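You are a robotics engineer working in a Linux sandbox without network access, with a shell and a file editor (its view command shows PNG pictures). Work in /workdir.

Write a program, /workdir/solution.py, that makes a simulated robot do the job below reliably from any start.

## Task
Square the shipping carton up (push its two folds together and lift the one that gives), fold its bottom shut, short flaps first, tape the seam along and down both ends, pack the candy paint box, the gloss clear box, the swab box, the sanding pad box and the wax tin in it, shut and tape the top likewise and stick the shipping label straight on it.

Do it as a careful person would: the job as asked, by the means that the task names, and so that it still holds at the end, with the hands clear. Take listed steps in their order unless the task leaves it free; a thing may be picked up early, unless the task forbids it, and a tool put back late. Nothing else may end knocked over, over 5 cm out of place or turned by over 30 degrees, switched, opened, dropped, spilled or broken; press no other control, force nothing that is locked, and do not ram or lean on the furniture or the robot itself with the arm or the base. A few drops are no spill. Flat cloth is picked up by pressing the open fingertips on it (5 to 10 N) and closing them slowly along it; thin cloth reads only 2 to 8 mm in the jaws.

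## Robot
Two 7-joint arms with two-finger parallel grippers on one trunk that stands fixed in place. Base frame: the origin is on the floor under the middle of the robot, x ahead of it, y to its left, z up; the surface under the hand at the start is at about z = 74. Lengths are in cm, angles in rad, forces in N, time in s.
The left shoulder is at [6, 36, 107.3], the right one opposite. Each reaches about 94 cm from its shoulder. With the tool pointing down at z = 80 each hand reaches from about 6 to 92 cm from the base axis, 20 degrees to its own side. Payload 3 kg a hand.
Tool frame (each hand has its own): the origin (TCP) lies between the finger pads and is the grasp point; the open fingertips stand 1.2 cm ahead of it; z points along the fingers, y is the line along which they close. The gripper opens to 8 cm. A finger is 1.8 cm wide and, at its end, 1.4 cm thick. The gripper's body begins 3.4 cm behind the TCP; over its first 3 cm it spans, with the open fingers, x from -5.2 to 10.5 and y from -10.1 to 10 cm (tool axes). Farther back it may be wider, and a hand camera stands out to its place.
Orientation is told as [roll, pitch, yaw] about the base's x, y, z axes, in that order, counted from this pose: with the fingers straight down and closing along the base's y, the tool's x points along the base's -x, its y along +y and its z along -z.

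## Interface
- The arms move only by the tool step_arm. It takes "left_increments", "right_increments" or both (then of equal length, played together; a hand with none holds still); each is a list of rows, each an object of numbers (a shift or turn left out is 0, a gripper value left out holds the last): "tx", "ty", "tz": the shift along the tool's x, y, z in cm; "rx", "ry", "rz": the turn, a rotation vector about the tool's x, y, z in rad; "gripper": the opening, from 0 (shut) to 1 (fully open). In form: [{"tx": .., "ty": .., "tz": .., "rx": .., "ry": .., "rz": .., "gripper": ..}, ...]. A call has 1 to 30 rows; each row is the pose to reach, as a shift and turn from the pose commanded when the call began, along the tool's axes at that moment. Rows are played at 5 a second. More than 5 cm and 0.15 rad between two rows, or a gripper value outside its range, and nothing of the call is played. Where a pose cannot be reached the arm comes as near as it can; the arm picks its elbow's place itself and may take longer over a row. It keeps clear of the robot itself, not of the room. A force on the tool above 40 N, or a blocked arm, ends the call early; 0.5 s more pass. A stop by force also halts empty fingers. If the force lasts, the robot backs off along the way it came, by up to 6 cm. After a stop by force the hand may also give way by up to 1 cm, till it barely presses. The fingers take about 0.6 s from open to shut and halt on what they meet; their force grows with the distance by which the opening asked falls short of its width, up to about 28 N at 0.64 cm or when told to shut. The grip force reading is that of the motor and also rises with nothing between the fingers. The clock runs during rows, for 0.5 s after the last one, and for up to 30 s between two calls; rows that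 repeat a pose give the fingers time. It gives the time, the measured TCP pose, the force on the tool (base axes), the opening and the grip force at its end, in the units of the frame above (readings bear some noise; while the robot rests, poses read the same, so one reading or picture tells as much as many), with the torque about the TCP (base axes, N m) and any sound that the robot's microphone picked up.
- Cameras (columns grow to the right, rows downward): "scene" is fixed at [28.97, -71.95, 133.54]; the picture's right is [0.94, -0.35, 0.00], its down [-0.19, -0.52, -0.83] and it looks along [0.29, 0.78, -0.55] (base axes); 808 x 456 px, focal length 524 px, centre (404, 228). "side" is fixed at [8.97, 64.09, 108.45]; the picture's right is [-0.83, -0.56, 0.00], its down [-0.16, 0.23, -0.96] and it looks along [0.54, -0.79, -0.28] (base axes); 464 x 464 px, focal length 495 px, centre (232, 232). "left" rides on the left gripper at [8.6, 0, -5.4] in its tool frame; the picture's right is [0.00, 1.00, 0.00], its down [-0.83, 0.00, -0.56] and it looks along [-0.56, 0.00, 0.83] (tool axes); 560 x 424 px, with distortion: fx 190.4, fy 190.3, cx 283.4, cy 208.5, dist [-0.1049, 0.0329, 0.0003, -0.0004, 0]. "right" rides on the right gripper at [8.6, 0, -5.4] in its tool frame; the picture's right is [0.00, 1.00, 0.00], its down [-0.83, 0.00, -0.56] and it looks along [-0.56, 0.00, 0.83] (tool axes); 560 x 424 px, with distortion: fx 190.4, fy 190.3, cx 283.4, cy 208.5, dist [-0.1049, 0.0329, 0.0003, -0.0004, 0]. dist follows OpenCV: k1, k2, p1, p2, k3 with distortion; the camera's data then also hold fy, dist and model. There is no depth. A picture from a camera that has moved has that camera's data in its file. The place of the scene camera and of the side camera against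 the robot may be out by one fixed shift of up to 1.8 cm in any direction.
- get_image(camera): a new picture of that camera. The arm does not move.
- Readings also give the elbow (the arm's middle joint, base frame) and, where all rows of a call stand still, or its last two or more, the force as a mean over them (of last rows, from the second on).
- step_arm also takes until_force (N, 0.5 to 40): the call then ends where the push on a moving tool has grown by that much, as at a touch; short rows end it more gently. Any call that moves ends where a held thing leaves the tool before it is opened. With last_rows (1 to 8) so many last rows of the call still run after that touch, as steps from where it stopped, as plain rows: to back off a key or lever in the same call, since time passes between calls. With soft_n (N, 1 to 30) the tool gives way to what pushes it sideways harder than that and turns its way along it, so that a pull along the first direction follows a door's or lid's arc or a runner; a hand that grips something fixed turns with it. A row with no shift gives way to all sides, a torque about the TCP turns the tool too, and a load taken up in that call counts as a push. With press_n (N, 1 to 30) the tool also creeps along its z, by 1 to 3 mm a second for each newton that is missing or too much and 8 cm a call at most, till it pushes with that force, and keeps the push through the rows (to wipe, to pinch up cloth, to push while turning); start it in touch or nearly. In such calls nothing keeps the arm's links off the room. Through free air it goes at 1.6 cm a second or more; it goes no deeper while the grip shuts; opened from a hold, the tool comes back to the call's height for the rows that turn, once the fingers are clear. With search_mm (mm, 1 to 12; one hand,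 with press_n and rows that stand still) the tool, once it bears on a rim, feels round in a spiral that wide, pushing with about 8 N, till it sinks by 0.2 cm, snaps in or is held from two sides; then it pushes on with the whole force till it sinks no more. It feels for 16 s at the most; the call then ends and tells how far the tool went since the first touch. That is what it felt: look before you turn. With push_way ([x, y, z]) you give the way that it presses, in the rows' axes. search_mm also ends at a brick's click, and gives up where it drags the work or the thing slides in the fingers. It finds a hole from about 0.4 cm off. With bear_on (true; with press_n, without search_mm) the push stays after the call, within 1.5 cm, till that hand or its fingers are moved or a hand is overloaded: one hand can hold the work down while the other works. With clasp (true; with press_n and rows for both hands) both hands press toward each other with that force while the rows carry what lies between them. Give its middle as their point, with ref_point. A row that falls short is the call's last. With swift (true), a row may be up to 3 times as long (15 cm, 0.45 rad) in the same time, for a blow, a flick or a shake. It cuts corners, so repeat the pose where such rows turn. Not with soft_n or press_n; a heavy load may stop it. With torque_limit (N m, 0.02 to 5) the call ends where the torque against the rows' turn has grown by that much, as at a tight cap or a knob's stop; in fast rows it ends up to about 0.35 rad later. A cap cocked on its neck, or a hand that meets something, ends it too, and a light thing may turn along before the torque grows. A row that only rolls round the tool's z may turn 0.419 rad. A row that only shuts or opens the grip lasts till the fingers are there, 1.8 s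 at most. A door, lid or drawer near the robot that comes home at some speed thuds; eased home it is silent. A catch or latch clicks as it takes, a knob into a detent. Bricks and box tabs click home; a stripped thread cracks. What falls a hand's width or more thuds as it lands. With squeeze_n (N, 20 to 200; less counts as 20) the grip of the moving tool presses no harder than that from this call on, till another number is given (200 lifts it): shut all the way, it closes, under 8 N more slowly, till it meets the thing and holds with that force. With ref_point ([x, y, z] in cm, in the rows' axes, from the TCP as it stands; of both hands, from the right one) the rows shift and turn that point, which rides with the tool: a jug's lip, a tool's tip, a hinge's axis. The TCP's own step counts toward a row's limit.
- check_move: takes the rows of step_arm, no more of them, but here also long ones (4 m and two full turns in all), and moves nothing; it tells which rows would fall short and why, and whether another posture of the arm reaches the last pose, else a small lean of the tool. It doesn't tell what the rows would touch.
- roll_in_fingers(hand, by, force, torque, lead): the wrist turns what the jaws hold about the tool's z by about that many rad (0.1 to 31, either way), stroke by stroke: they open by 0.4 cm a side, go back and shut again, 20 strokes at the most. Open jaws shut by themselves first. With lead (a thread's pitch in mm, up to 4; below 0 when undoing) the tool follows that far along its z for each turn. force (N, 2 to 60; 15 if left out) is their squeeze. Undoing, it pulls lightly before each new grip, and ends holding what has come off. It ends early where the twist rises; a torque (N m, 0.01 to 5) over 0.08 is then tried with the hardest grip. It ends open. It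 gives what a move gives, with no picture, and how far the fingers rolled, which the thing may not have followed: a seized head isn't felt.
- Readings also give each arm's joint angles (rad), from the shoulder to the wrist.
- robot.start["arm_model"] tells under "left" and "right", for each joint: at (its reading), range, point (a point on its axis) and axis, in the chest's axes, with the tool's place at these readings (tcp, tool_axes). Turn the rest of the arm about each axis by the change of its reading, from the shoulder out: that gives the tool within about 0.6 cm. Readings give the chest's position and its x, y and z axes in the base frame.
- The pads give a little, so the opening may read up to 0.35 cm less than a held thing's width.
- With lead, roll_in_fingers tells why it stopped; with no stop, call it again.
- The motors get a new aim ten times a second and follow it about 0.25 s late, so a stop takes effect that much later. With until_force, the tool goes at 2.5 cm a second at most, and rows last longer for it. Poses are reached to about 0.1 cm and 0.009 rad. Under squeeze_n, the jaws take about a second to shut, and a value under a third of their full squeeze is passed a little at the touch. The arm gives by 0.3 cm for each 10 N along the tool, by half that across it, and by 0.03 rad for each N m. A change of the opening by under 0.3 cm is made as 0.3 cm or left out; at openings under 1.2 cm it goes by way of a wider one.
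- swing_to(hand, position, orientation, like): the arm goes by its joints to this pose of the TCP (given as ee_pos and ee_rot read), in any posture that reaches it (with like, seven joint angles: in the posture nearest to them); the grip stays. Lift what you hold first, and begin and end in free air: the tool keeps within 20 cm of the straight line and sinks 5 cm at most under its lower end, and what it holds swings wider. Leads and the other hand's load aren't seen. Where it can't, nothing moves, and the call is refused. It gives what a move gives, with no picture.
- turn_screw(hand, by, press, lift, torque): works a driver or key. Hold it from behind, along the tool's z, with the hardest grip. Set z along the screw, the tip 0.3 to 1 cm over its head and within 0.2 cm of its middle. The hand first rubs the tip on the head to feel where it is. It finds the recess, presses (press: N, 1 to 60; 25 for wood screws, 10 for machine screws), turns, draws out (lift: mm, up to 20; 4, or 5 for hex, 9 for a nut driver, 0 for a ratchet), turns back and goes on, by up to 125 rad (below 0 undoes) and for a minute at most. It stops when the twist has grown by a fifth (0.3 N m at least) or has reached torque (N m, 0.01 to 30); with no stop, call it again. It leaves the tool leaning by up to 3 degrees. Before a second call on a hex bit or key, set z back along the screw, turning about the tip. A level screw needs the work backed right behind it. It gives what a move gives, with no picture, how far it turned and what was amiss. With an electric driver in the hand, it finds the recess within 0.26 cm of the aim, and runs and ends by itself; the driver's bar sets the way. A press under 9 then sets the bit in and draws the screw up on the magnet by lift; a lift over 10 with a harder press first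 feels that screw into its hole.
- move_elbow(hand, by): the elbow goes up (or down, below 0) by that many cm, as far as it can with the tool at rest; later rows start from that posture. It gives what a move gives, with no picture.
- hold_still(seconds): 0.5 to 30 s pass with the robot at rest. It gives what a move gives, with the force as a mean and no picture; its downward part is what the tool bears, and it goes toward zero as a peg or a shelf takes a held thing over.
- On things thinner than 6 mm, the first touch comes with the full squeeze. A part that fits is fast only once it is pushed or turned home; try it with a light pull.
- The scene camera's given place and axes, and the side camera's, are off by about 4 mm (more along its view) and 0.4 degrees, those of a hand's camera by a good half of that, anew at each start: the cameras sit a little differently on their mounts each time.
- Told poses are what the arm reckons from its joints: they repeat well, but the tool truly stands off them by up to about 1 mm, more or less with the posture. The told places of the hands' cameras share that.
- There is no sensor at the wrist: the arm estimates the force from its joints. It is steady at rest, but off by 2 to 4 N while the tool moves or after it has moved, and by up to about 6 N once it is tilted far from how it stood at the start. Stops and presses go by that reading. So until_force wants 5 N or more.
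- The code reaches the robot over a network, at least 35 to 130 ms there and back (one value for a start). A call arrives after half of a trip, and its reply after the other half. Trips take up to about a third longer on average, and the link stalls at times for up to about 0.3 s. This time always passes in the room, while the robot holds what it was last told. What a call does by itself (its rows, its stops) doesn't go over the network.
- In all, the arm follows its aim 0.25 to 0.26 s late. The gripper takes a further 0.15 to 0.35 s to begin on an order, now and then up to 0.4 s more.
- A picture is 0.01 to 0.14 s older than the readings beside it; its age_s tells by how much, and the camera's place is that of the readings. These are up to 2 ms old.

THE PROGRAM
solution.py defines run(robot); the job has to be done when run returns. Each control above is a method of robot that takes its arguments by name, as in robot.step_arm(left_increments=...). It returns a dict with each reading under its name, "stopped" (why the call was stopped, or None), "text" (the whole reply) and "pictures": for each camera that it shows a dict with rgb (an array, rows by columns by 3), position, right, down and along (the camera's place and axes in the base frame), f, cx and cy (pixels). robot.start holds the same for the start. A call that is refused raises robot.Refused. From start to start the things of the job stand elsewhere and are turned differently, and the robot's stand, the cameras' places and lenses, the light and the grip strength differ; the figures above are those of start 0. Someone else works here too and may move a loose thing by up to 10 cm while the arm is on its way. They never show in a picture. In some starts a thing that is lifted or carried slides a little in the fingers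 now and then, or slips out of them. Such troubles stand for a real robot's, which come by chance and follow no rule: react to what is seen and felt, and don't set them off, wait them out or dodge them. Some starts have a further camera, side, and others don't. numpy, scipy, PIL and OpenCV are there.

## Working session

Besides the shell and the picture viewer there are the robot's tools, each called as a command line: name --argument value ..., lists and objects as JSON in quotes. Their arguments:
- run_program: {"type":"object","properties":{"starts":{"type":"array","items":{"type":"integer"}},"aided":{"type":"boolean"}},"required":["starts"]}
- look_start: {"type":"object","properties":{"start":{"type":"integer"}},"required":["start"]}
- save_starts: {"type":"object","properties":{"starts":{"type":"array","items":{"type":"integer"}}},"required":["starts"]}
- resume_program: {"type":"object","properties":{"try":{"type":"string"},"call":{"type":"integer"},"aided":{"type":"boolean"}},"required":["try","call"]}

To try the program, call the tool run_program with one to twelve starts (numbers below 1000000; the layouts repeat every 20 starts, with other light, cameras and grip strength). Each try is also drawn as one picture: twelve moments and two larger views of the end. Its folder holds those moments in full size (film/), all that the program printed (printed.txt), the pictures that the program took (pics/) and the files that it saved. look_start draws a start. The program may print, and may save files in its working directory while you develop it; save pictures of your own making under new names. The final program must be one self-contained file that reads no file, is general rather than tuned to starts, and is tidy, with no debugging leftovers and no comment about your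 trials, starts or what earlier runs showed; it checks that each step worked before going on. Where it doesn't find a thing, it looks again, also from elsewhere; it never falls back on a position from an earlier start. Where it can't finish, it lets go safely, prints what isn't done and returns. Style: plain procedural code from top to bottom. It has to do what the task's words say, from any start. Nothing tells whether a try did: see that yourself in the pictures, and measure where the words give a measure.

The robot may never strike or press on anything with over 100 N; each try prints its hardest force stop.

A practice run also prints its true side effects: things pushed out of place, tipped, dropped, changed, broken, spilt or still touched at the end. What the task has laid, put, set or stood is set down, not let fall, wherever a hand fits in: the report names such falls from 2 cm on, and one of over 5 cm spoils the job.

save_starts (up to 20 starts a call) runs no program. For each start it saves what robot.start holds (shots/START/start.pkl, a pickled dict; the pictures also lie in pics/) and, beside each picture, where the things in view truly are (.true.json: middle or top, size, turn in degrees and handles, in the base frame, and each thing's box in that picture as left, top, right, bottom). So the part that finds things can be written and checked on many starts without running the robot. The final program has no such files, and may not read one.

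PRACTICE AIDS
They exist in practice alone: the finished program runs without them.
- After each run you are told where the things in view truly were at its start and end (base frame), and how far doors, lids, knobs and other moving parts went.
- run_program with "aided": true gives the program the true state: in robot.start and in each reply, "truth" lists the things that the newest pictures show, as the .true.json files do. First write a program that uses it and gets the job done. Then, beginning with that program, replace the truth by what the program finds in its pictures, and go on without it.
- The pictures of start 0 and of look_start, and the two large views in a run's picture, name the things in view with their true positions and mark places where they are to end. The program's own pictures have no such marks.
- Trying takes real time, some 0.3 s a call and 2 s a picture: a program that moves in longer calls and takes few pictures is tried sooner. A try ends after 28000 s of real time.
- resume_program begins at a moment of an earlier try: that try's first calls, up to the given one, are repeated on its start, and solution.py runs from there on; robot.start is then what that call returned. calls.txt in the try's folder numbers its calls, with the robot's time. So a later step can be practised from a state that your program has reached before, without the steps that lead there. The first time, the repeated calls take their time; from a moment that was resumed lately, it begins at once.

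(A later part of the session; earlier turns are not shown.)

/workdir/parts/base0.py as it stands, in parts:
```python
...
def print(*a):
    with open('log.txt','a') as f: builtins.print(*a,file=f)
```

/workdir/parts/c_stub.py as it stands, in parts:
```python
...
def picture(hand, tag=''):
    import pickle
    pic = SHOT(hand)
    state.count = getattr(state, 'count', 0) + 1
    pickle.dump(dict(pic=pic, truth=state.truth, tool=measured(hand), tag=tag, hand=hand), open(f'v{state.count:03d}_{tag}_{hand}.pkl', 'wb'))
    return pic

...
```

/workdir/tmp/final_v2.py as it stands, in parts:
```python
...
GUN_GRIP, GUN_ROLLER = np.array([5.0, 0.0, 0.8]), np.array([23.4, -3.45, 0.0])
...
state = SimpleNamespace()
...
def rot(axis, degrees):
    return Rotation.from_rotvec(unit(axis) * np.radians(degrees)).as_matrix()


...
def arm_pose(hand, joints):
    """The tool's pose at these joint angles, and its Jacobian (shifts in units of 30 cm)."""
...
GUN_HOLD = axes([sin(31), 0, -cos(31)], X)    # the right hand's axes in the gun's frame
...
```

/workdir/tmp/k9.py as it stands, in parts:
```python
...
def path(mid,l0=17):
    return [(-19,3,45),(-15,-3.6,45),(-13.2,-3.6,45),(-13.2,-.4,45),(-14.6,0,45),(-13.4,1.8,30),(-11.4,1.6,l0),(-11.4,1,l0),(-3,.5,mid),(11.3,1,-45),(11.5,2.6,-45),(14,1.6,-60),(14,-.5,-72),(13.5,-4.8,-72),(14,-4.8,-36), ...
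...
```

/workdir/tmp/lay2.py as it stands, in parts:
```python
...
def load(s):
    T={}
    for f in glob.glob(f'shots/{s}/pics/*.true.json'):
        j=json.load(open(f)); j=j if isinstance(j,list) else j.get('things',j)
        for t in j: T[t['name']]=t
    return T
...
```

View /workdir/tmp/o.png

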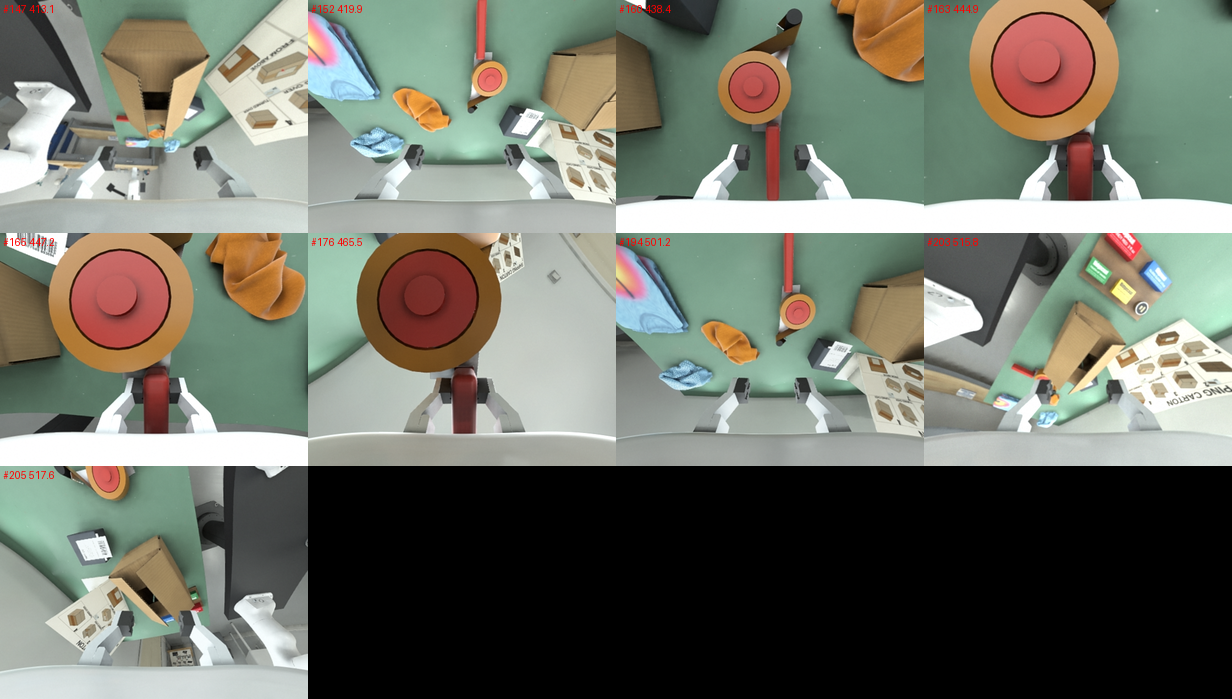

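```bash
cd /workdir && grep -H "held" runs/10[1-4]_*/printed.txt runs/09[5-9]_*/printed.txt 2>/dev/null | grep -v "held thing" | cut -c1-170 | tail -40; cat fin/dev.py | head -80
```

```text
import builtins, pickle, traceback
def LOG(*a):
    with open('log.txt','a') as f: builtins.print(*[np.round(np.array(x,float),2).tolist() if isinstance(x,(np.ndarray,float,np.floating)) else x for x in a],file=f)
state.truth,state.heard,state.count,state.known,state.tag=[], '', 0, {}, ''
def NOTE(truth):
    if truth is None: return
    state.truth=truth
def TR(): return {t['name']:t for t in state.truth}
def LOG_HEARD(reply):
    NOTE(reply.get('truth'))
    if 'snap' in reply['text'] and 'tape' in state.tag: LOG('SNAP',[l for l in reply['text'].split('\n') if 'snap' in l][0][:100],[f.line[:60] for f in traceback.extract_stack() if f.name=='run_tape'],np.round(WHERE(np.array([51,-10,TOP_UPRIGHT if 'top' in state.tag else TOP_INVERTED]),10),1),FF())
    state.heard += ' '.join(line[7:] for line in reply['text'].split('\n') if line.startswith('heard'))
def look(hand, width=None):
    r=state.robot.get_image(camera=hand); NOTE(r.get('truth')); picture=r['pictures'][hand]; state.count+=1
    pickle.dump(dict(pic=picture,truth=r.get('truth'),tool=measured(hand),hand=hand,grey=state.grey[hand],width=width or opening(hand),mount=state.mount[hand]),open(f'v{state.count:03d}_{state.tag}_{hand}.pkl','wb'))
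    view = view_from(picture, state.grey[hand], width or opening(hand))
    view.position += view.frame @ state.mount[hand]
    return view
def SHOT(cam='scene'):
    r=state.robot.get_image(camera=cam); NOTE(r.get('truth')); return r['pictures'][cam]
def QQ(h): return np.round(state.last[h+'_joint angles'],2).tolist()
def FF(): return f"L{state.last['left_wrist_force']} R{state.last['right_wrist_force']}".replace(' ','').replace('R',' R')
def THETA(): return [t['now'] if 'back' not in n else round(180-t['now'],1) for n,t in TR().items() if n.endswith('wall')][:1]
def FLAPS():
    return ' '.join(f"{n[16:].replace(' flap','').replace('bottom','B').replace('top','T').replace('front','f').replace('back','b').replace('left','l').replace('right','r').replace(' ','')}={t['now']:.0f}" for n,t in sorted(TR().items()) if 'flap' in n)
def TRUE_PLACE(name):
    T=TR()
    if 'carton' in name:
        W={n.split()[2]:np.array(t['centre']) for n,t in T.items() if n.endswith('wall')}; c=T.get('shipping carton')
        if 'left' in W and 'right' in W and THETA()[0]>80:
            d=W['left']-W['right']; d*=np.sign(d[1]); return np.r_[((W['left']+W['right'])/2)[:2],np.degrees(np.arctan2(-d[0],d[1]))]
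        if c and c['foot_top_z'][1]<75: return np.r_[(np.array(c['centre'])+rot(Z,c['yaw'])@X*8.5)[:2],c['yaw']+90]
        if c and 'back' in W: return np.r_[((W['back']+c['centre'])/2)[:2],(c['yaw']+180)%180-90]
        return None
    for n,t in T.items():
        if n.endswith(name.replace('the ','')):
            return np.r_[(t['handles'][0] if 'gun' in n else t['centre'])[:2],t['yaw']+(90 if 'label' in n else 0)]
def ERR(name,place):
    t=TRUE_PLACE(name)
    if t is None: return ''
    e=place-t; e[2]=0 if 'tin' in name else (e[2]+90)%180-90
    return f'err {np.round(e,1).tolist()}'.replace(', ',',')
def LOG_FIT(name,best,fits):
    LOG(f' v{state.count}',name[-12:],best,str(np.round(fits[best][0],1).tolist()).replace(' ',''),'q',' '.join(f'{q:.2f}'[1:] for _,q in fits.values()),ERR(name,fits[best][0]),*([THETA(),FLAPS()] if 'carton' in name and state.truth else []))
def LOG_HOVER(tag,hands,faces,place,colour='card'):
    V=[look(h) for h in hands]; a,qa=match(V,colour,faces,place,1,2); b,qb=match(V,colour,faces,place,12,20)
    LOG(f' v{state.count} hover',tag,np.round(a-place,1),round(float(qa),2),np.round(b-place,1),round(float(qb),2))
def LOG_AT(good,shape,place,turns):
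    a,qa=match([look('left')],good.colour,shape,place,3,20*turns,.5); LOG(f' v{state.count} at',np.round(a-place,1),round(float(qa),2),ERR(good.name,place))
def LOG_STEP(name):
    state.tag=name.replace('the ','').replace(' ','')[:9]; LOG('##',name,state.last['time_s'],'call',getattr(state,'calls',''),state.heard); state.heard=''
def LOG_TROUBLE(e):
    LOG('EXC',' < '.join(f'{f.name}:{f.line[:50]}' for f in traceback.extract_tb(e.__traceback__)[::-1][:4]),repr(e))
    LOG('   ',state.last['time_s'],*[f"{h} {state.last[h+'_ee_pos']} {QQ(h)} w{opening(h)}" for h in HANDS],FF(),state.heard)
def WHERE(middle,yaw):
    p,R=measured('right'); return rot(Z,yaw).T@(p+R@GUN_HOLD.T@(GUN_ROLLER-GUN_GRIP)-middle)
def SLIP():
    g=TR().get('red tape gun')
    if not g: return ''
    p,R=measured('right'); return np.round(GUN_HOLD@R.T@(np.array(g['centre'])-p)+GUN_GRIP-[9.38,1.69,0],1)
def LOG_ROLL(end,middle,yaw,press):
    LOG(' roll',np.round(WHERE(middle,yaw),1),round(press,1),np.round(rot(Z,yaw).T@force('right'),0),state.heard.replace('rip, ','').replace('rip',''),SLIP(),MARGIN('right')); state.heard=''
def MARGIN(h):
    lo,hi=np.transpose(state.arms[h]['range']); q=np.array(state.last[h+'_joint angles']); m=np.minimum(q-lo,hi-q); return f'q{m.argmin()+1}:{m.min():.2f}'
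def LOG_LABEL(tag,place,*a):
    SHOT(); t=TR().get('shipping label')
    LOG(' label',tag,t and f"{np.round(rot(Z,place[2]).T@(np.array(t['centre'])-at_height(place,TOP_UPRIGHT)),1).tolist()} yaw {t['yaw']-place[2]:.1f} tilt {t['tilt']} z {t['foot_top_z']}",FF())
def INIT(robot):
    state.robot,state.last=robot,robot.start
    state.arms=robot.start.get('arm_model',ARM0); state.aim={h:measured(h) for h in HANDS}
    state.bias=np.zeros(3)
    for h in HANDS:
        if opening(h)<5.9: set_grip(h,6)
    P={h:robot.get_image(camera=h)['pictures'][h] for h in HANDS}
    state.grey={h:grey_of(P[h]) for h in HANDS}
    state.mount={h:mount_error(h,P[h]) for h in HANDS}
def STEPS_FROM(robot,first,last=99):
    INIT(robot)
    for step in STEPS[first:last]:
```

```bash
cd /workdir && grep -H "^held" runs/10[1-4]_*/log.txt runs/09[0-9]_*/log.txt 2>/dev/null | cut -c1-120 | tail -50
```

```text
runs/102_start42/log.txt:held L[0.0,1.4,13.9] R[-1.0,0.3,-1.1]
runs/102_start45/log.txt:held L[-1.8,0.3,13.7] R[-1.9,0.0,0.5]
runs/104_start106/log.txt:held L[1.4,1.5,16.1] R[0.0,2.0,1.0]
runs/104_start106/log.txt:held L[-1.4,1.6,15.7] R[-1.7,1.1,0.3]
runs/104_start41/log.txt:held L[0.4,-0.3,13.1] R[-0.8,-1.0,-0.7]
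runs/104_start41/log.txt:held L[-2.4,1.1,14.6] R[-0.1,-0.6,1.2]
runs/104_start42/log.txt:held L[-0.6,1.8,14.6] R[-0.5,-0.5,-0.2]
runs/104_start42/log.txt:held L[-0.7,-2.5,15.9] R[-0.7,0.5,-0.3]
runs/104_start45/log.txt:held L[-2.3,-1.0,13.6] R[-1.7,-0.5,0.7]
runs/104_start45/log.txt:held L[-2.9,-1.3,14.2] R[-0.5,-0.1,0.7]
runs/090_start23/log.txt:held L[1.5,1.2,15.1] R[0.5,-0.6,1.2]
runs/090_start28/log.txt:held L[-0.7,0.8,13.6] R[-1.1,-0.7,-0.5]
runs/091_start23/log.txt:held L[0.7,1.6,16.7] R[-1.0,0.4,2.0]
runs/091_start23/log.txt:held L[-0.6,1.3,17.4] R[-0.4,1.2,1.1]
runs/091_start29/log.txt:held L[0.2,0.4,17.5] R[1.1,0.5,0.8]
runs/091_start29/log.txt:held L[1.4,-0.2,17.3] R[1.0,-0.3,0.7]
runs/091_start31/log.txt:held L[-0.5,1.5,15.6] R[-1.9,1.4,1.9]
runs/091_start31/log.txt:held L[-0.5,0.2,16.7] R[-0.1,2.2,-0.2]
runs/091_start32/log.txt:held L[-0.4,2.6,13.8] R[0.7,-0.2,-1.2]
runs/091_start32/log.txt:held L[-0.1,2.0,17.6] R[0.9,-0.9,-1.0]
runs/091_start34/log.txt:held L[0.0,0.0,14.6] R[-1.3,-0.1,0.0]
runs/091_start34/log.txt:held L[-1.1,-2.3,14.6] R[-1.6,0.7,1.8]
runs/091_start34/log.txt:held L[-1.8,-1.3,11.2] R[-3.7,1.3,0.4]
runs/098_start30/log.txt:held L[-0.6,2.0,14.8] R[-1.3,1.8,1.8]
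runs/098_start30/log.txt:held L[-0.2,-0.6,15.7] R[-0.4,-0.1,-0.5]
runs/098_start30/log.txt:held L[-5.3,0.2,16.3] R[-0.4,-1.1,-0.1]
runs/098_start35/log.txt:held L[-0.1,-0.2,15.8] R[-0.3,1.0,0.4]
runs/098_start35/log.txt:held L[-1.5,-0.7,16.7] R[-1.0,0.1,0.9]
runs/098_start36/log.txt:held L[-1.2,-0.6,17.0] R[1.6,0.2,1.3]
runs/098_start36/log.txt:held L[-1.2,0.6,15.8] R[-0.6,1.4,2.5]
runs/098_start37/log.txt:held L[-2.2,0.9,14.3] R[-0.9,-0.6,-0.9]
runs/098_start37/log.txt:held L[-1.7,0.5,15.7] R[-0.9,-1.7,-0.9]
runs/098_start38/log.txt:held L[-1.6,1.6,13.4] R[0.7,0.4,1.6]
runs/098_start38/log.txt:held L[-0.6,1.8,13.9] R[1.5,1.9,1.0]
runs/098_start39/log.txt:held L[-2.1,2.1,16.8] R[0.0,-0.2,0.6]
runs/098_start39/log.txt:held L[-1.2,2.9,17.7] R[-0.3,-1.1,-0.8]
```

```bash
cd /workdir && cat > solution.py <<'EOF'
def run(robot):
    s = robot.start
    print(s['text'][:1500])
    for cam in ('scene', 'side', 'left', 'right'):
        try:
            r = robot.get_image(camera=cam)
        except robot.Refused as e:
            print(cam, 'refused')
    print([(t['name'], t['centre'], t.get('yaw'), t.get('tilt'), t.get('now')) for t in r.get('truth', [])])
EOF
sed -n 163,174p runs/105_start51/calls.txt
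```

```text
163 444.9 s get_image
164 447.1 s step_arm
165 447.2 s get_image
166 449.1 s swing_to
167 451.0 s swing_to
168 453.0 s swing_to
169 454.6 s swing_to
170 456.5 s swing_to
171 457.4 s step_arm
172 458.8 s step_arm
173 461.0 s swing_to
174 462.5 s swing_to
```

resume_program --try "105_start51" --call 170 --aided true

```text
start 51: the program crashed; ended at 457 s after 4 calls; force stops 1, the hardest at 40 N; side effects: pk carton back bottom is still touched; pk carton front bottom is still touched; pk gun is still touched; picture: runs/106_start51/film.png
truly, at the start (base frame, cm): shipping carton middle [45.3, -7.9, 74.2], turned -100.0 degrees; candy paint box middle [39.6, 23.3, 76.7], turned 8.0 degrees; shipping carton inside top [40.9, -7.1, 82.8], turned -100.0 degrees; gloss clear box middle [55.4, 25.5, 76.7], turned 8.0 degrees; swab box middle [39.5, 13.2, 75.9], turned 8.0 degrees; sanding pad box middle [50.7, 14.8, 76.3], turned 8.0 degrees; wax tin middle [61.0, 16.3, 76.1], turned -82.0 degrees; shipping label middle [68.3, -27.9, 81.5], turned -104.0 degrees; goods board middle [49.2, 19.1, 74.4], turned -82.0 degrees; shipping carton back top flap middle [51.5, -26.3, 75.2], turned to 0.0 degrees (shut 90.0, open 0.0); shipping carton front top flap middle [54.5, -9.6, 74.2], turned to 0.0 degrees (shut 90.0, open 0.0); label feeder middle [70.9, -28.5, 77.7], turned -104.0 degrees; shipping carton left top flap middle [54.8, -6.1, 74.9], turned to 0.0 degrees (shut 90.0, open 0.0); shipping carton right top flap middle [50.4, -29.7, 74.5], turned to -0.0 degrees (shut 90.0, open 0.0); shipping carton back wall middle [42.2, -24.6, 75.2], turned to 178.0 degrees (shut 90.0, open 0.0); shipping carton left wall middle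 [45.9, -4.4, 74.9], turned to 2.0 degrees (shut 90.0, open 0.0)
truly, at the end (base frame, cm): shipping carton middle [42.8, -11.6, 87.8], turned -78.0 degrees; candy paint box middle [39.6, 23.3, 76.7], turned 8.0 degrees; shipping carton inside top [51.2, -9.8, 92.3], turned -78.0 degrees; gloss clear box middle [55.4, 25.5, 76.7], turned 8.0 degrees; swab box middle [39.5, 13.2, 75.9], turned 9.0 degrees; sanding pad box middle [50.7, 14.8, 76.3], turned 8.0 degrees; wax tin middle [61.0, 16.3, 76.1], turned -82.0 degrees; shipping carton left bottom flap middle [49.6, -2.4, 92.4], turned to 89.7 degrees (shut 90.0, open 0.0); red tape gun middle [57.5, -41.0, 97.2], turned 97.0 degrees; shipping carton left wall middle [48.9, 1.8, 87.6], turned to 88.0 degrees (shut 90.0, open 0.0); shipping carton front bottom flap middle [47.0, -10.6, 93.0], turned to 88.3 degrees (shut 90.0, open 0.0); shipping carton back bottom flap middle [55.6, -9.4, 93.1], turned to 87.7 degrees (shut 90.0, open 0.0); shipping carton back wall middle [59.9, -8.7, 87.8], turned to 92.0 degrees (shut 90.0, open 0.0); shipping carton left top flap middle [48.9, 1.7, 78.6], turned to 0.0 degrees (shut 90.0, open 0.0); shipping carton right bottom flap middle [53.0, -17.7, 92.7], turned to 89.7 degrees (shut 90.0, open 0.0); shipping carton front top flap middle [42.7, -11.8, 78.5], turned to -0.7 degrees (shut 90.0, open 0.0)
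truly, parts that move: shipping carton back top flap turns from 90 (shut) to 0 (open) degrees: 0 at the start, 0 to 2.1 on the way, 1.9 at the end; shipping carton front top flap turns from 90 (shut) to 0 (open) degrees: 0 at the start, -0.7 to 0.8 on the way, -0.7 at the end; shipping carton left top flap turns from 90 (shut) to 0 (open) degrees: 0 at the start, 0 to 0 on the way, 0 at the end; shipping carton right top flap turns from 90 (shut) to 0 (open) degrees: -0 at the start, -0 to -0 on the way, -0 at the end; shipping carton back wall turns from 90 (shut) to 0 (open) degrees: 178 at the start, 45.1 to 178 on the way, 92 at the end; shipping carton left wall turns from 90 (shut) to 0 (open) degrees: 2 at the start, 2 to 134.9 on the way, 88 at the end; shipping carton right wall turns from 90 (shut) to 0 (open) degrees: 2 at the start, 2 to 134.9 on the way, 88.5 at the end; shipping carton right bottom flap turns from 90 (shut) to 0 (open) degrees: -0 at the start, -0 to 146.9 on the way, 89.7 at the end
time_s: 456.5
left_ee_pos: [49.55, -0.27, 94.56]
left_ee_rot: [0.007, -0.407, -1.389]
left_wrist_force: [-0.8, -0.5, 7.6]
left_ft_torque: [-0.39, 0.04, -0.06]
left_gripper_width: 5.6
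left_gripper_force: 0.4
left_joint angles: [0.4, 0.148, 0.29, 2.334, 0.565, 0.403, -1.203]
left_elbow: [16.6, 28.99, 137.41]
right_ee_pos: [56.87, -42.46, 101.26]
right_ee_rot: [1.04, -0.7, -0.649]
right_wrist_force: [3.1, 6.8, -4.8]
right_ft_torque: [-0.38, 0.35, -0.68]
right_gripper_width: 2.2
right_gripper_force: 21.9
right_joint angles: [-1.843, 1.1, 1.307, 2.454, -1.775, -0.131, 1.108]
right_elbow: [5.89, -66.21, 119.69]
chest position: [0.03, 0.09, 107.29]
chest axes: [[1.0, 0.0001, -0.0004], [-0.0001, 1.0, -0.001], [0.0004, 0.001, 1.0]]
stops so far: 1, the hardest at 40 N
stopped (left hand): the force on the tool passed its limit at 40 N (the readings are from after the stop); the commanded pose is now the measured one
Traceback (most recent call last):
  File "solution.py", line 9, in run
    print([(t['name'], t['centre'], t.get('yaw'), t.get('tilt'), t.get('now')) for t in r.get('truth', [])])
                       ~^^^^^^^^^^
KeyError: 'centre'
```

```bash
cd /workdir && ls runs/106_start51/pics | tail -12; python3 - <<'EOF'
from PIL import Image
import glob
fs=sorted(glob.glob('/workdir/runs/106_start51/pics/*.png'))[-4:]
ims=[Image.open(f) for f in fs]
W=sum(i.width for i in ims[:2]); 
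o=Image.new('RGB',(1400,920))
x=0
for i in ims[:2]: o.paste(i,(x,0)); x+=i.width
x=0
for i in ims[2:]: o.paste(i,(x,470)); x+=i.width
o.save('/workdir/tmp/o.png'); print(fs)
EOF
```

```text
204_scene.json
204_scene.png
205_side.json
205_side.png
206_left.json
206_left.png
207_right.json
207_right.png
['/workdir/runs/106_start51/pics/204_scene.png', '/workdir/runs/106_start51/pics/205_side.png', '/workdir/runs/106_start51/pics/206_left.png', '/workdir/runs/106_start51/pics/207_right.png']
```

View /workdir/tmp/o.png

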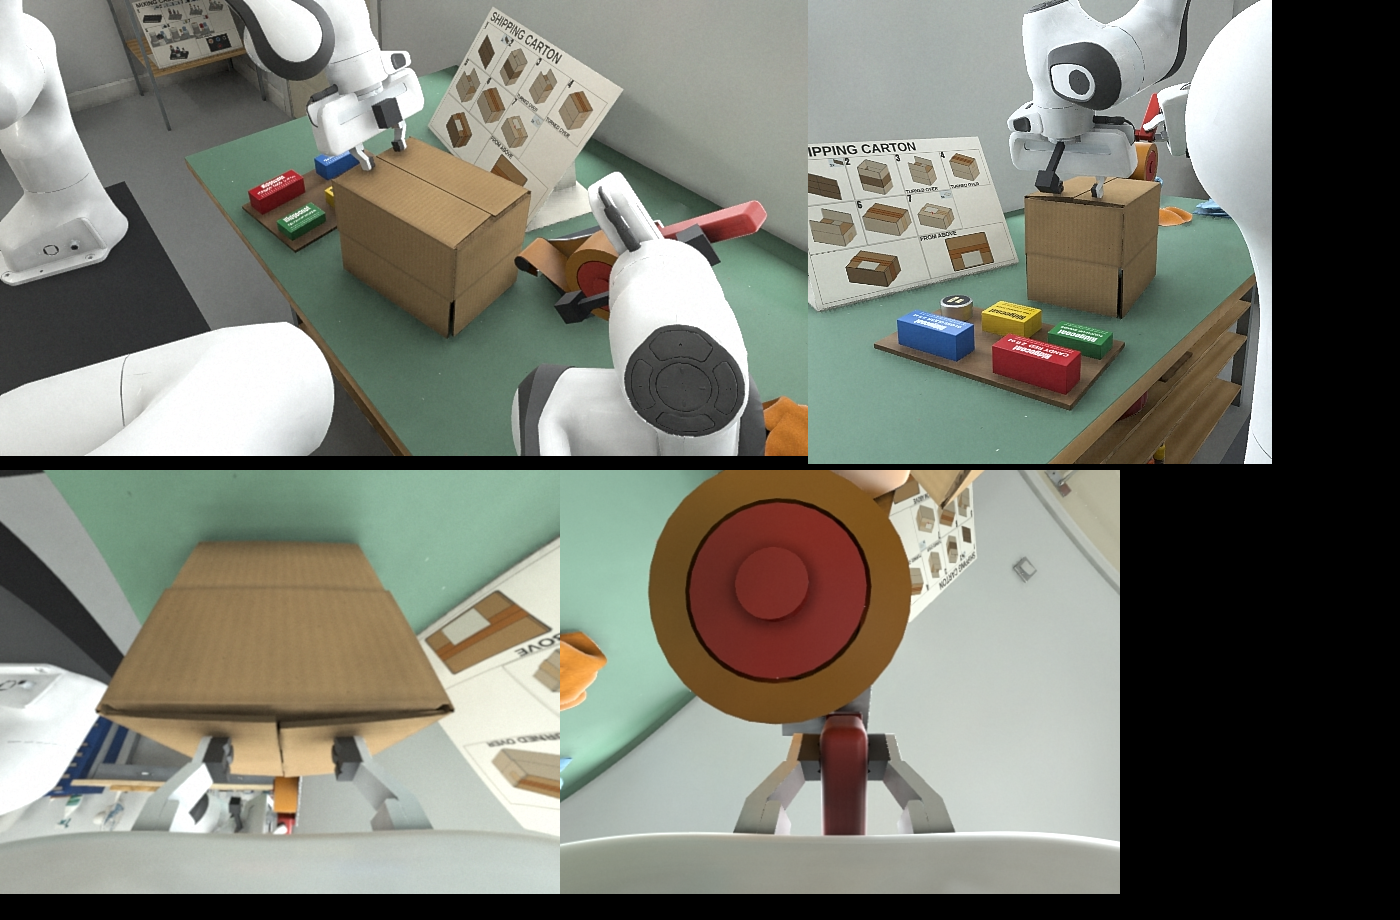

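```bash
cd /workdir && cat > solution.py <<'EOF'
def run(robot):
    s = robot.start
    print(s['time_s'], s['left_ee_pos'], s['left_wrist_force'], s['left_joint angles'], s['right_ee_pos'], s['right_joint angles'], s['chest position'])
    s = robot.hold_still(seconds=1)
    print(s['time_s'], s['left_ee_pos'], s['left_wrist_force'])
EOF
```

```text
(no output)
```

resume_program --try "105_start51" --call 169

```text
start 51: the program ran to its end; ended at 456 s after 1 calls; force stops 0; side effects: pk carton back bottom is still touched; pk carton front bottom is still touched; pk gun is still touched; picture: runs/107_start51/film.png
truly, at the start (base frame, cm): shipping carton middle [45.3, -7.9, 74.2], turned -100.0 degrees; candy paint box middle [39.6, 23.3, 76.7], turned 8.0 degrees; shipping carton inside top [40.9, -7.1, 82.8], turned -100.0 degrees; gloss clear box middle [55.4, 25.5, 76.7], turned 8.0 degrees; swab box middle [39.5, 13.2, 75.9], turned 8.0 degrees; sanding pad box middle [50.7, 14.8, 76.3], turned 8.0 degrees; wax tin middle [61.0, 16.3, 76.1], turned -82.0 degrees; shipping label middle [68.3, -27.9, 81.5], turned -104.0 degrees; goods board middle [49.2, 19.1, 74.4], turned -82.0 degrees; shipping carton back top flap middle [51.5, -26.3, 75.2], turned to 0.0 degrees (shut 90.0, open 0.0); shipping carton front top flap middle [54.5, -9.6, 74.2], turned to 0.0 degrees (shut 90.0, open 0.0); label feeder middle [70.9, -28.5, 77.7], turned -104.0 degrees; shipping carton left top flap middle [54.8, -6.1, 74.9], turned to 0.0 degrees (shut 90.0, open 0.0); shipping carton right top flap middle [50.4, -29.7, 74.5], turned to -0.0 degrees (shut 90.0, open 0.0); shipping carton back wall middle [42.2, -24.6, 75.2], turned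 to 178.0 degrees (shut 90.0, open 0.0); shipping carton left wall middle [45.9, -4.4, 74.9], turned to 2.0 degrees (shut 90.0, open 0.0)
truly, at the end (base frame, cm): shipping carton middle [42.7, -11.5, 87.6], turned -79.0 degrees; candy paint box middle [39.6, 23.3, 76.7], turned 8.0 degrees; shipping carton inside top [51.2, -9.7, 92.1], turned -79.0 degrees; gloss clear box middle [55.4, 25.5, 76.7], turned 8.0 degrees; swab box middle [39.5, 13.2, 75.9], turned 9.0 degrees; sanding pad box middle [50.7, 14.8, 76.3], turned 8.0 degrees; wax tin middle [61.0, 16.3, 76.1], turned -82.0 degrees; shipping label middle [68.3, -27.9, 81.5], turned -104.0 degrees; shipping carton left bottom flap middle [49.6, -2.3, 92.3], turned to 90.0 degrees (shut 90.0, open 0.0); red tape gun middle [56.5, -44.0, 99.3], turned 42.0 degrees; shipping carton left wall middle [48.9, 2.0, 87.6], turned to 88.5 degrees (shut 90.0, open 0.0); shipping carton front bottom flap middle [47.0, -10.6, 92.7], turned to 90.3 degrees (shut 90.0, open 0.0); shipping carton back bottom flap middle [55.6, -9.3, 92.7], turned to 90.3 degrees (shut 90.0, open 0.0); shipping carton back wall middle [59.8, -8.4, 87.6], turned to 91.5 degrees (shut 90.0, open 0.0); shipping carton left top flap middle [48.9, 2.0, 78.6], turned to 0.0 degrees (shut 90.0, open 0.0); shipping carton right bottom flap middle [52.9, -17.6, 92.3], turned to 90.0 degrees (shut 90.0, open 0.0)
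truly, parts that move: shipping carton back top flap turns from 90 (shut) to 0 (open) degrees: 0 at the start, 0 to 2.1 on the way, 1.9 at the end; shipping carton front top flap turns from 90 (shut) to 0 (open) degrees: 0 at the start, -0.5 to 0.8 on the way, 0.6 at the end; shipping carton left top flap turns from 90 (shut) to 0 (open) degrees: 0 at the start, 0 to 0 on the way, 0 at the end; shipping carton right top flap turns from 90 (shut) to 0 (open) degrees: -0 at the start, -0 to -0 on the way, -0 at the end; shipping carton back wall turns from 90 (shut) to 0 (open) degrees: 178 at the start, 45.1 to 178 on the way, 91.5 at the end; shipping carton left wall turns from 90 (shut) to 0 (open) degrees: 2 at the start, 2 to 134.9 on the way, 88.5 at the end; shipping carton right wall turns from 90 (shut) to 0 (open) degrees: 2 at the start, 2 to 134.9 on the way, 88.5 at the end; shipping carton right bottom flap turns from 90 (shut) to 0 (open) degrees: -0 at the start, -0 to 146.9 on the way, 90 at the end
454.6 [49.54, -0.27, 94.31] [0.0, -0.7, 12.4] [0.4, 0.154, 0.288, 2.335, 0.569, 0.4, -1.203] [54.55, -43.29, 103.03] [-1.951, 0.988, 1.382, 2.517, -1.794, -0.154, 0.452] [-0.04, -0.04, 107.31]
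456.1 [49.5, -0.32, 94.31] [-1.5, -1.7, 15.8]
```

```bash
cd /workdir && cp tmp/final_v2.py solution.py && ls shots | head -50 | tr '\n' ' '; cat > tmp/sw.py <<'EOF'
import sys, pickle, numpy as np
sys.path.insert(0,'/workdir/tmp')
import importlib.util
spec=importlib.util.spec_from_file_location('S','/workdir/tmp/final_v2.py'); S=importlib.util.module_from_spec(spec); spec.loader.exec_module(S)
globals().update(vars(S))
import glob
st=pickle.load(open(sorted(glob.glob('/workdir/shots/*/start.pkl'))[0],'rb'))
state.arms=st['arm_model']; state.last=st
q0=np.array([-1.951, 0.988, 1.382, 2.517, -1.794, -0.154, 0.452]); q1=np.array([-1.843, 1.1, 1.307, 2.454, -1.775, -0.131, 1.108])
mid=np.array([51.25,-9.95,92.9]); yaw=11
for s in np.linspace(0,1.3,14):
    (p,R),_=arm_pose('right',q0+(q1-q0)*s)
    G=R@GUN_HOLD.T
    r=p+G@(GUN_ROLLER-GUN_GRIP)
    print(round(s,1),np.round(p,1),np.round(rot(Z,yaw).T@(r-mid),1))
EOF
python3 tmp/sw.py
```

```text
0 1 10 11 12 13 14 15 16 17 18 19 2 20 21 22 23 24 25 26 27 28 29 3 30 31 32 33 34 35 36 37 38 39 4 5 6 7 8 9 0.0 [ 54.6 -43.3 103. ] [ -1.6 -28.7  -7.9]
0.1 [ 54.8 -43.2 102.9] [ -1.6 -27.5  -7.7]
0.2 [ 55.  -43.2 102.8] [ -1.5 -26.4  -7.5]
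0.3 [ 55.2 -43.1 102.6] [ -1.4 -25.3  -7.2]
0.4 [ 55.5 -43.1 102.5] [ -1.2 -24.2  -6.8]
0.5 [ 55.7 -43.  102.3] [ -1.1 -23.1  -6.3]
0.6 [ 55.9 -42.9 102.1] [ -0.9 -22.   -5.8]
0.7 [ 56.1 -42.9 101.9] [ -0.7 -21.   -5.2]
0.8 [ 56.4 -42.8 101.7] [ -0.4 -20.1  -4.6]
0.9 [ 56.6 -42.7 101.5] [ -0.1 -19.2  -3.9]
1.0 [ 56.8 -42.6 101.2] [  0.2 -18.4  -3.2]
1.1 [ 57.  -42.5 101. ] [  0.5 -17.6  -2.5]
1.2 [ 57.2 -42.4 100.7] [  0.9 -16.9  -1.7]
1.3 [ 57.5 -42.2 100.4] [  1.3 -16.2  -0.9]
```

```bash
cd /workdir && cat > endmap.py <<'EOF'
#!/usr/bin/env python3
"""endmap.py RUN...: per run one row: the two tape-check views of the bottom and of the top, and the last scene picture."""
import sys, glob, re
from PIL import Image, ImageDraw
rows=[]
for run in sys.argv[1:]:
    d=glob.glob(f'/workdir/runs/{run}*')
    for r in sorted(d):
        rows.append(r)
o=Image.new('RGB',(1280,230*len(rows)))
for k,r in enumerate(rows):
    f=sorted(glob.glob(r+'/film/*.png'))
    im=Image.open(r+'/film.png').convert('RGB')
    a=Image.open(f[-1]).convert('RGB'); w,h=a.size
    o.paste(a.crop((int(w*.15),int(h*.15),int(w*.95),h)).resize((384,230)),(0,230*k))
    for j,ff in enumerate(f[6:8]):
        a=Image.open(ff).convert('RGB'); o.paste(a.crop((int(w*.2),int(h*.1),int(w*.8),int(h*.95))).resize((288,230)),(384+288*j,230*k))
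    pics=sorted(glob.glob(r+'/pics/*.png'),key=lambda p:int(re.search(r'/(\d+)_[a-z]+\.png',p).group(1)))
    o.paste(Image.open(pics[-1]).convert('RGB').resize((304,230)),(960,230*k))
    ImageDraw.Draw(o).text((3,230*k+3),r.split('/')[-1],fill='red')
o.save('/workdir/tmp/o.png')
EOF
chmod +x endmap.py && ./endmap.py 105_start46 105_start47 105_start48 105_start49 105_start50
```

```text
(no output)
```

View /workdir/tmp/o.png

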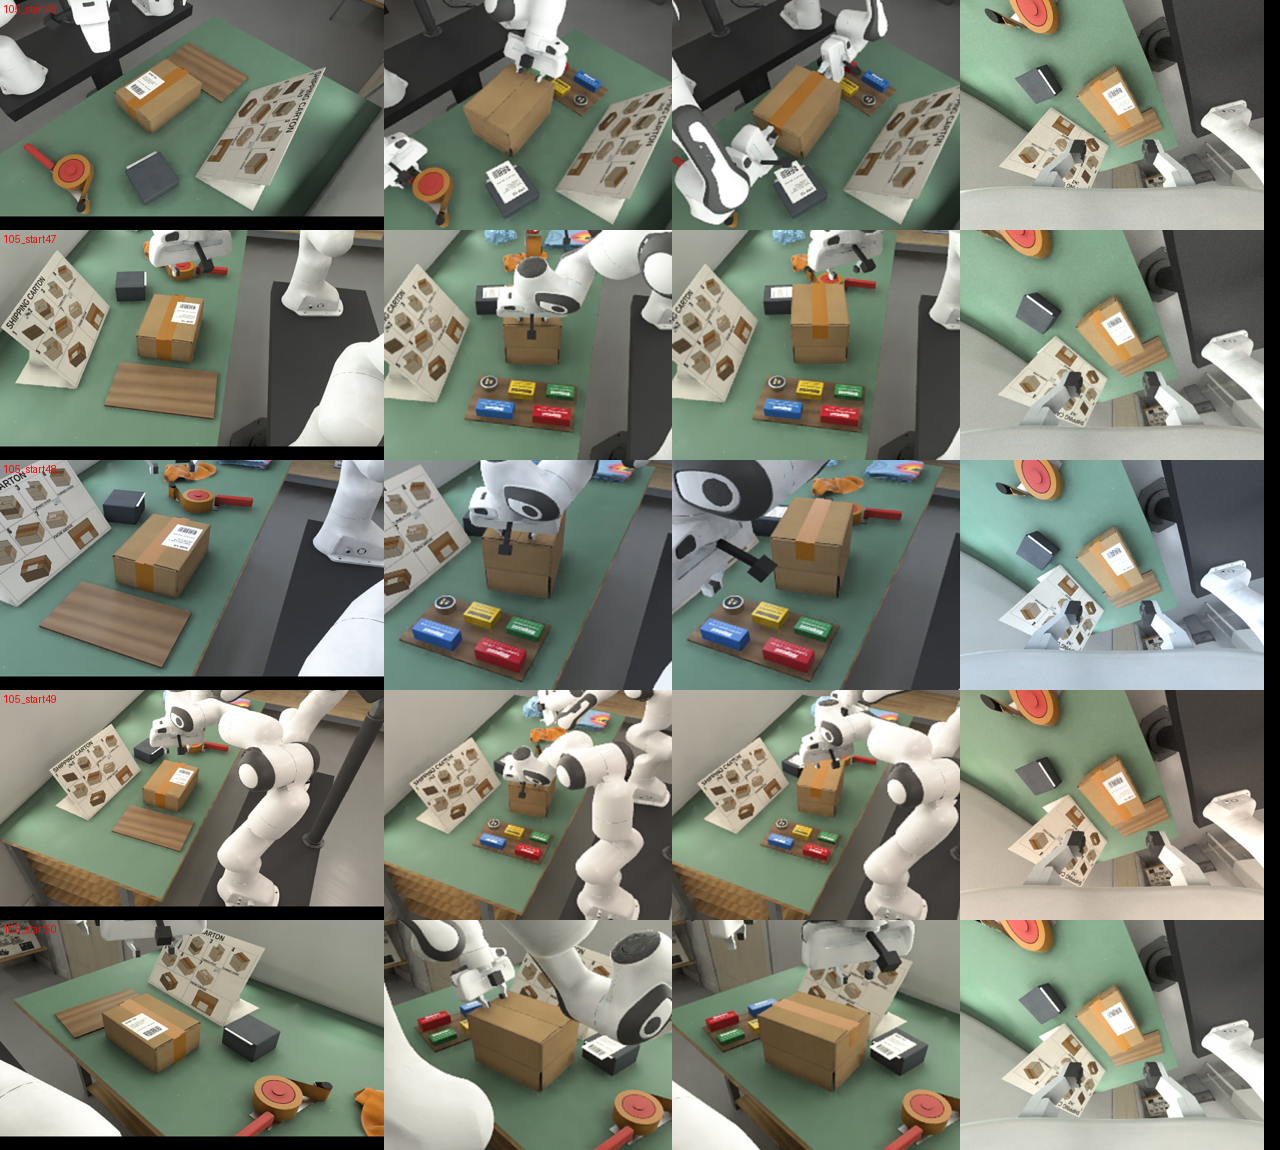

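```bash
cd /workdir && cmp solution.py runs/105_start51/solution.py
```

```text
(no output)
```

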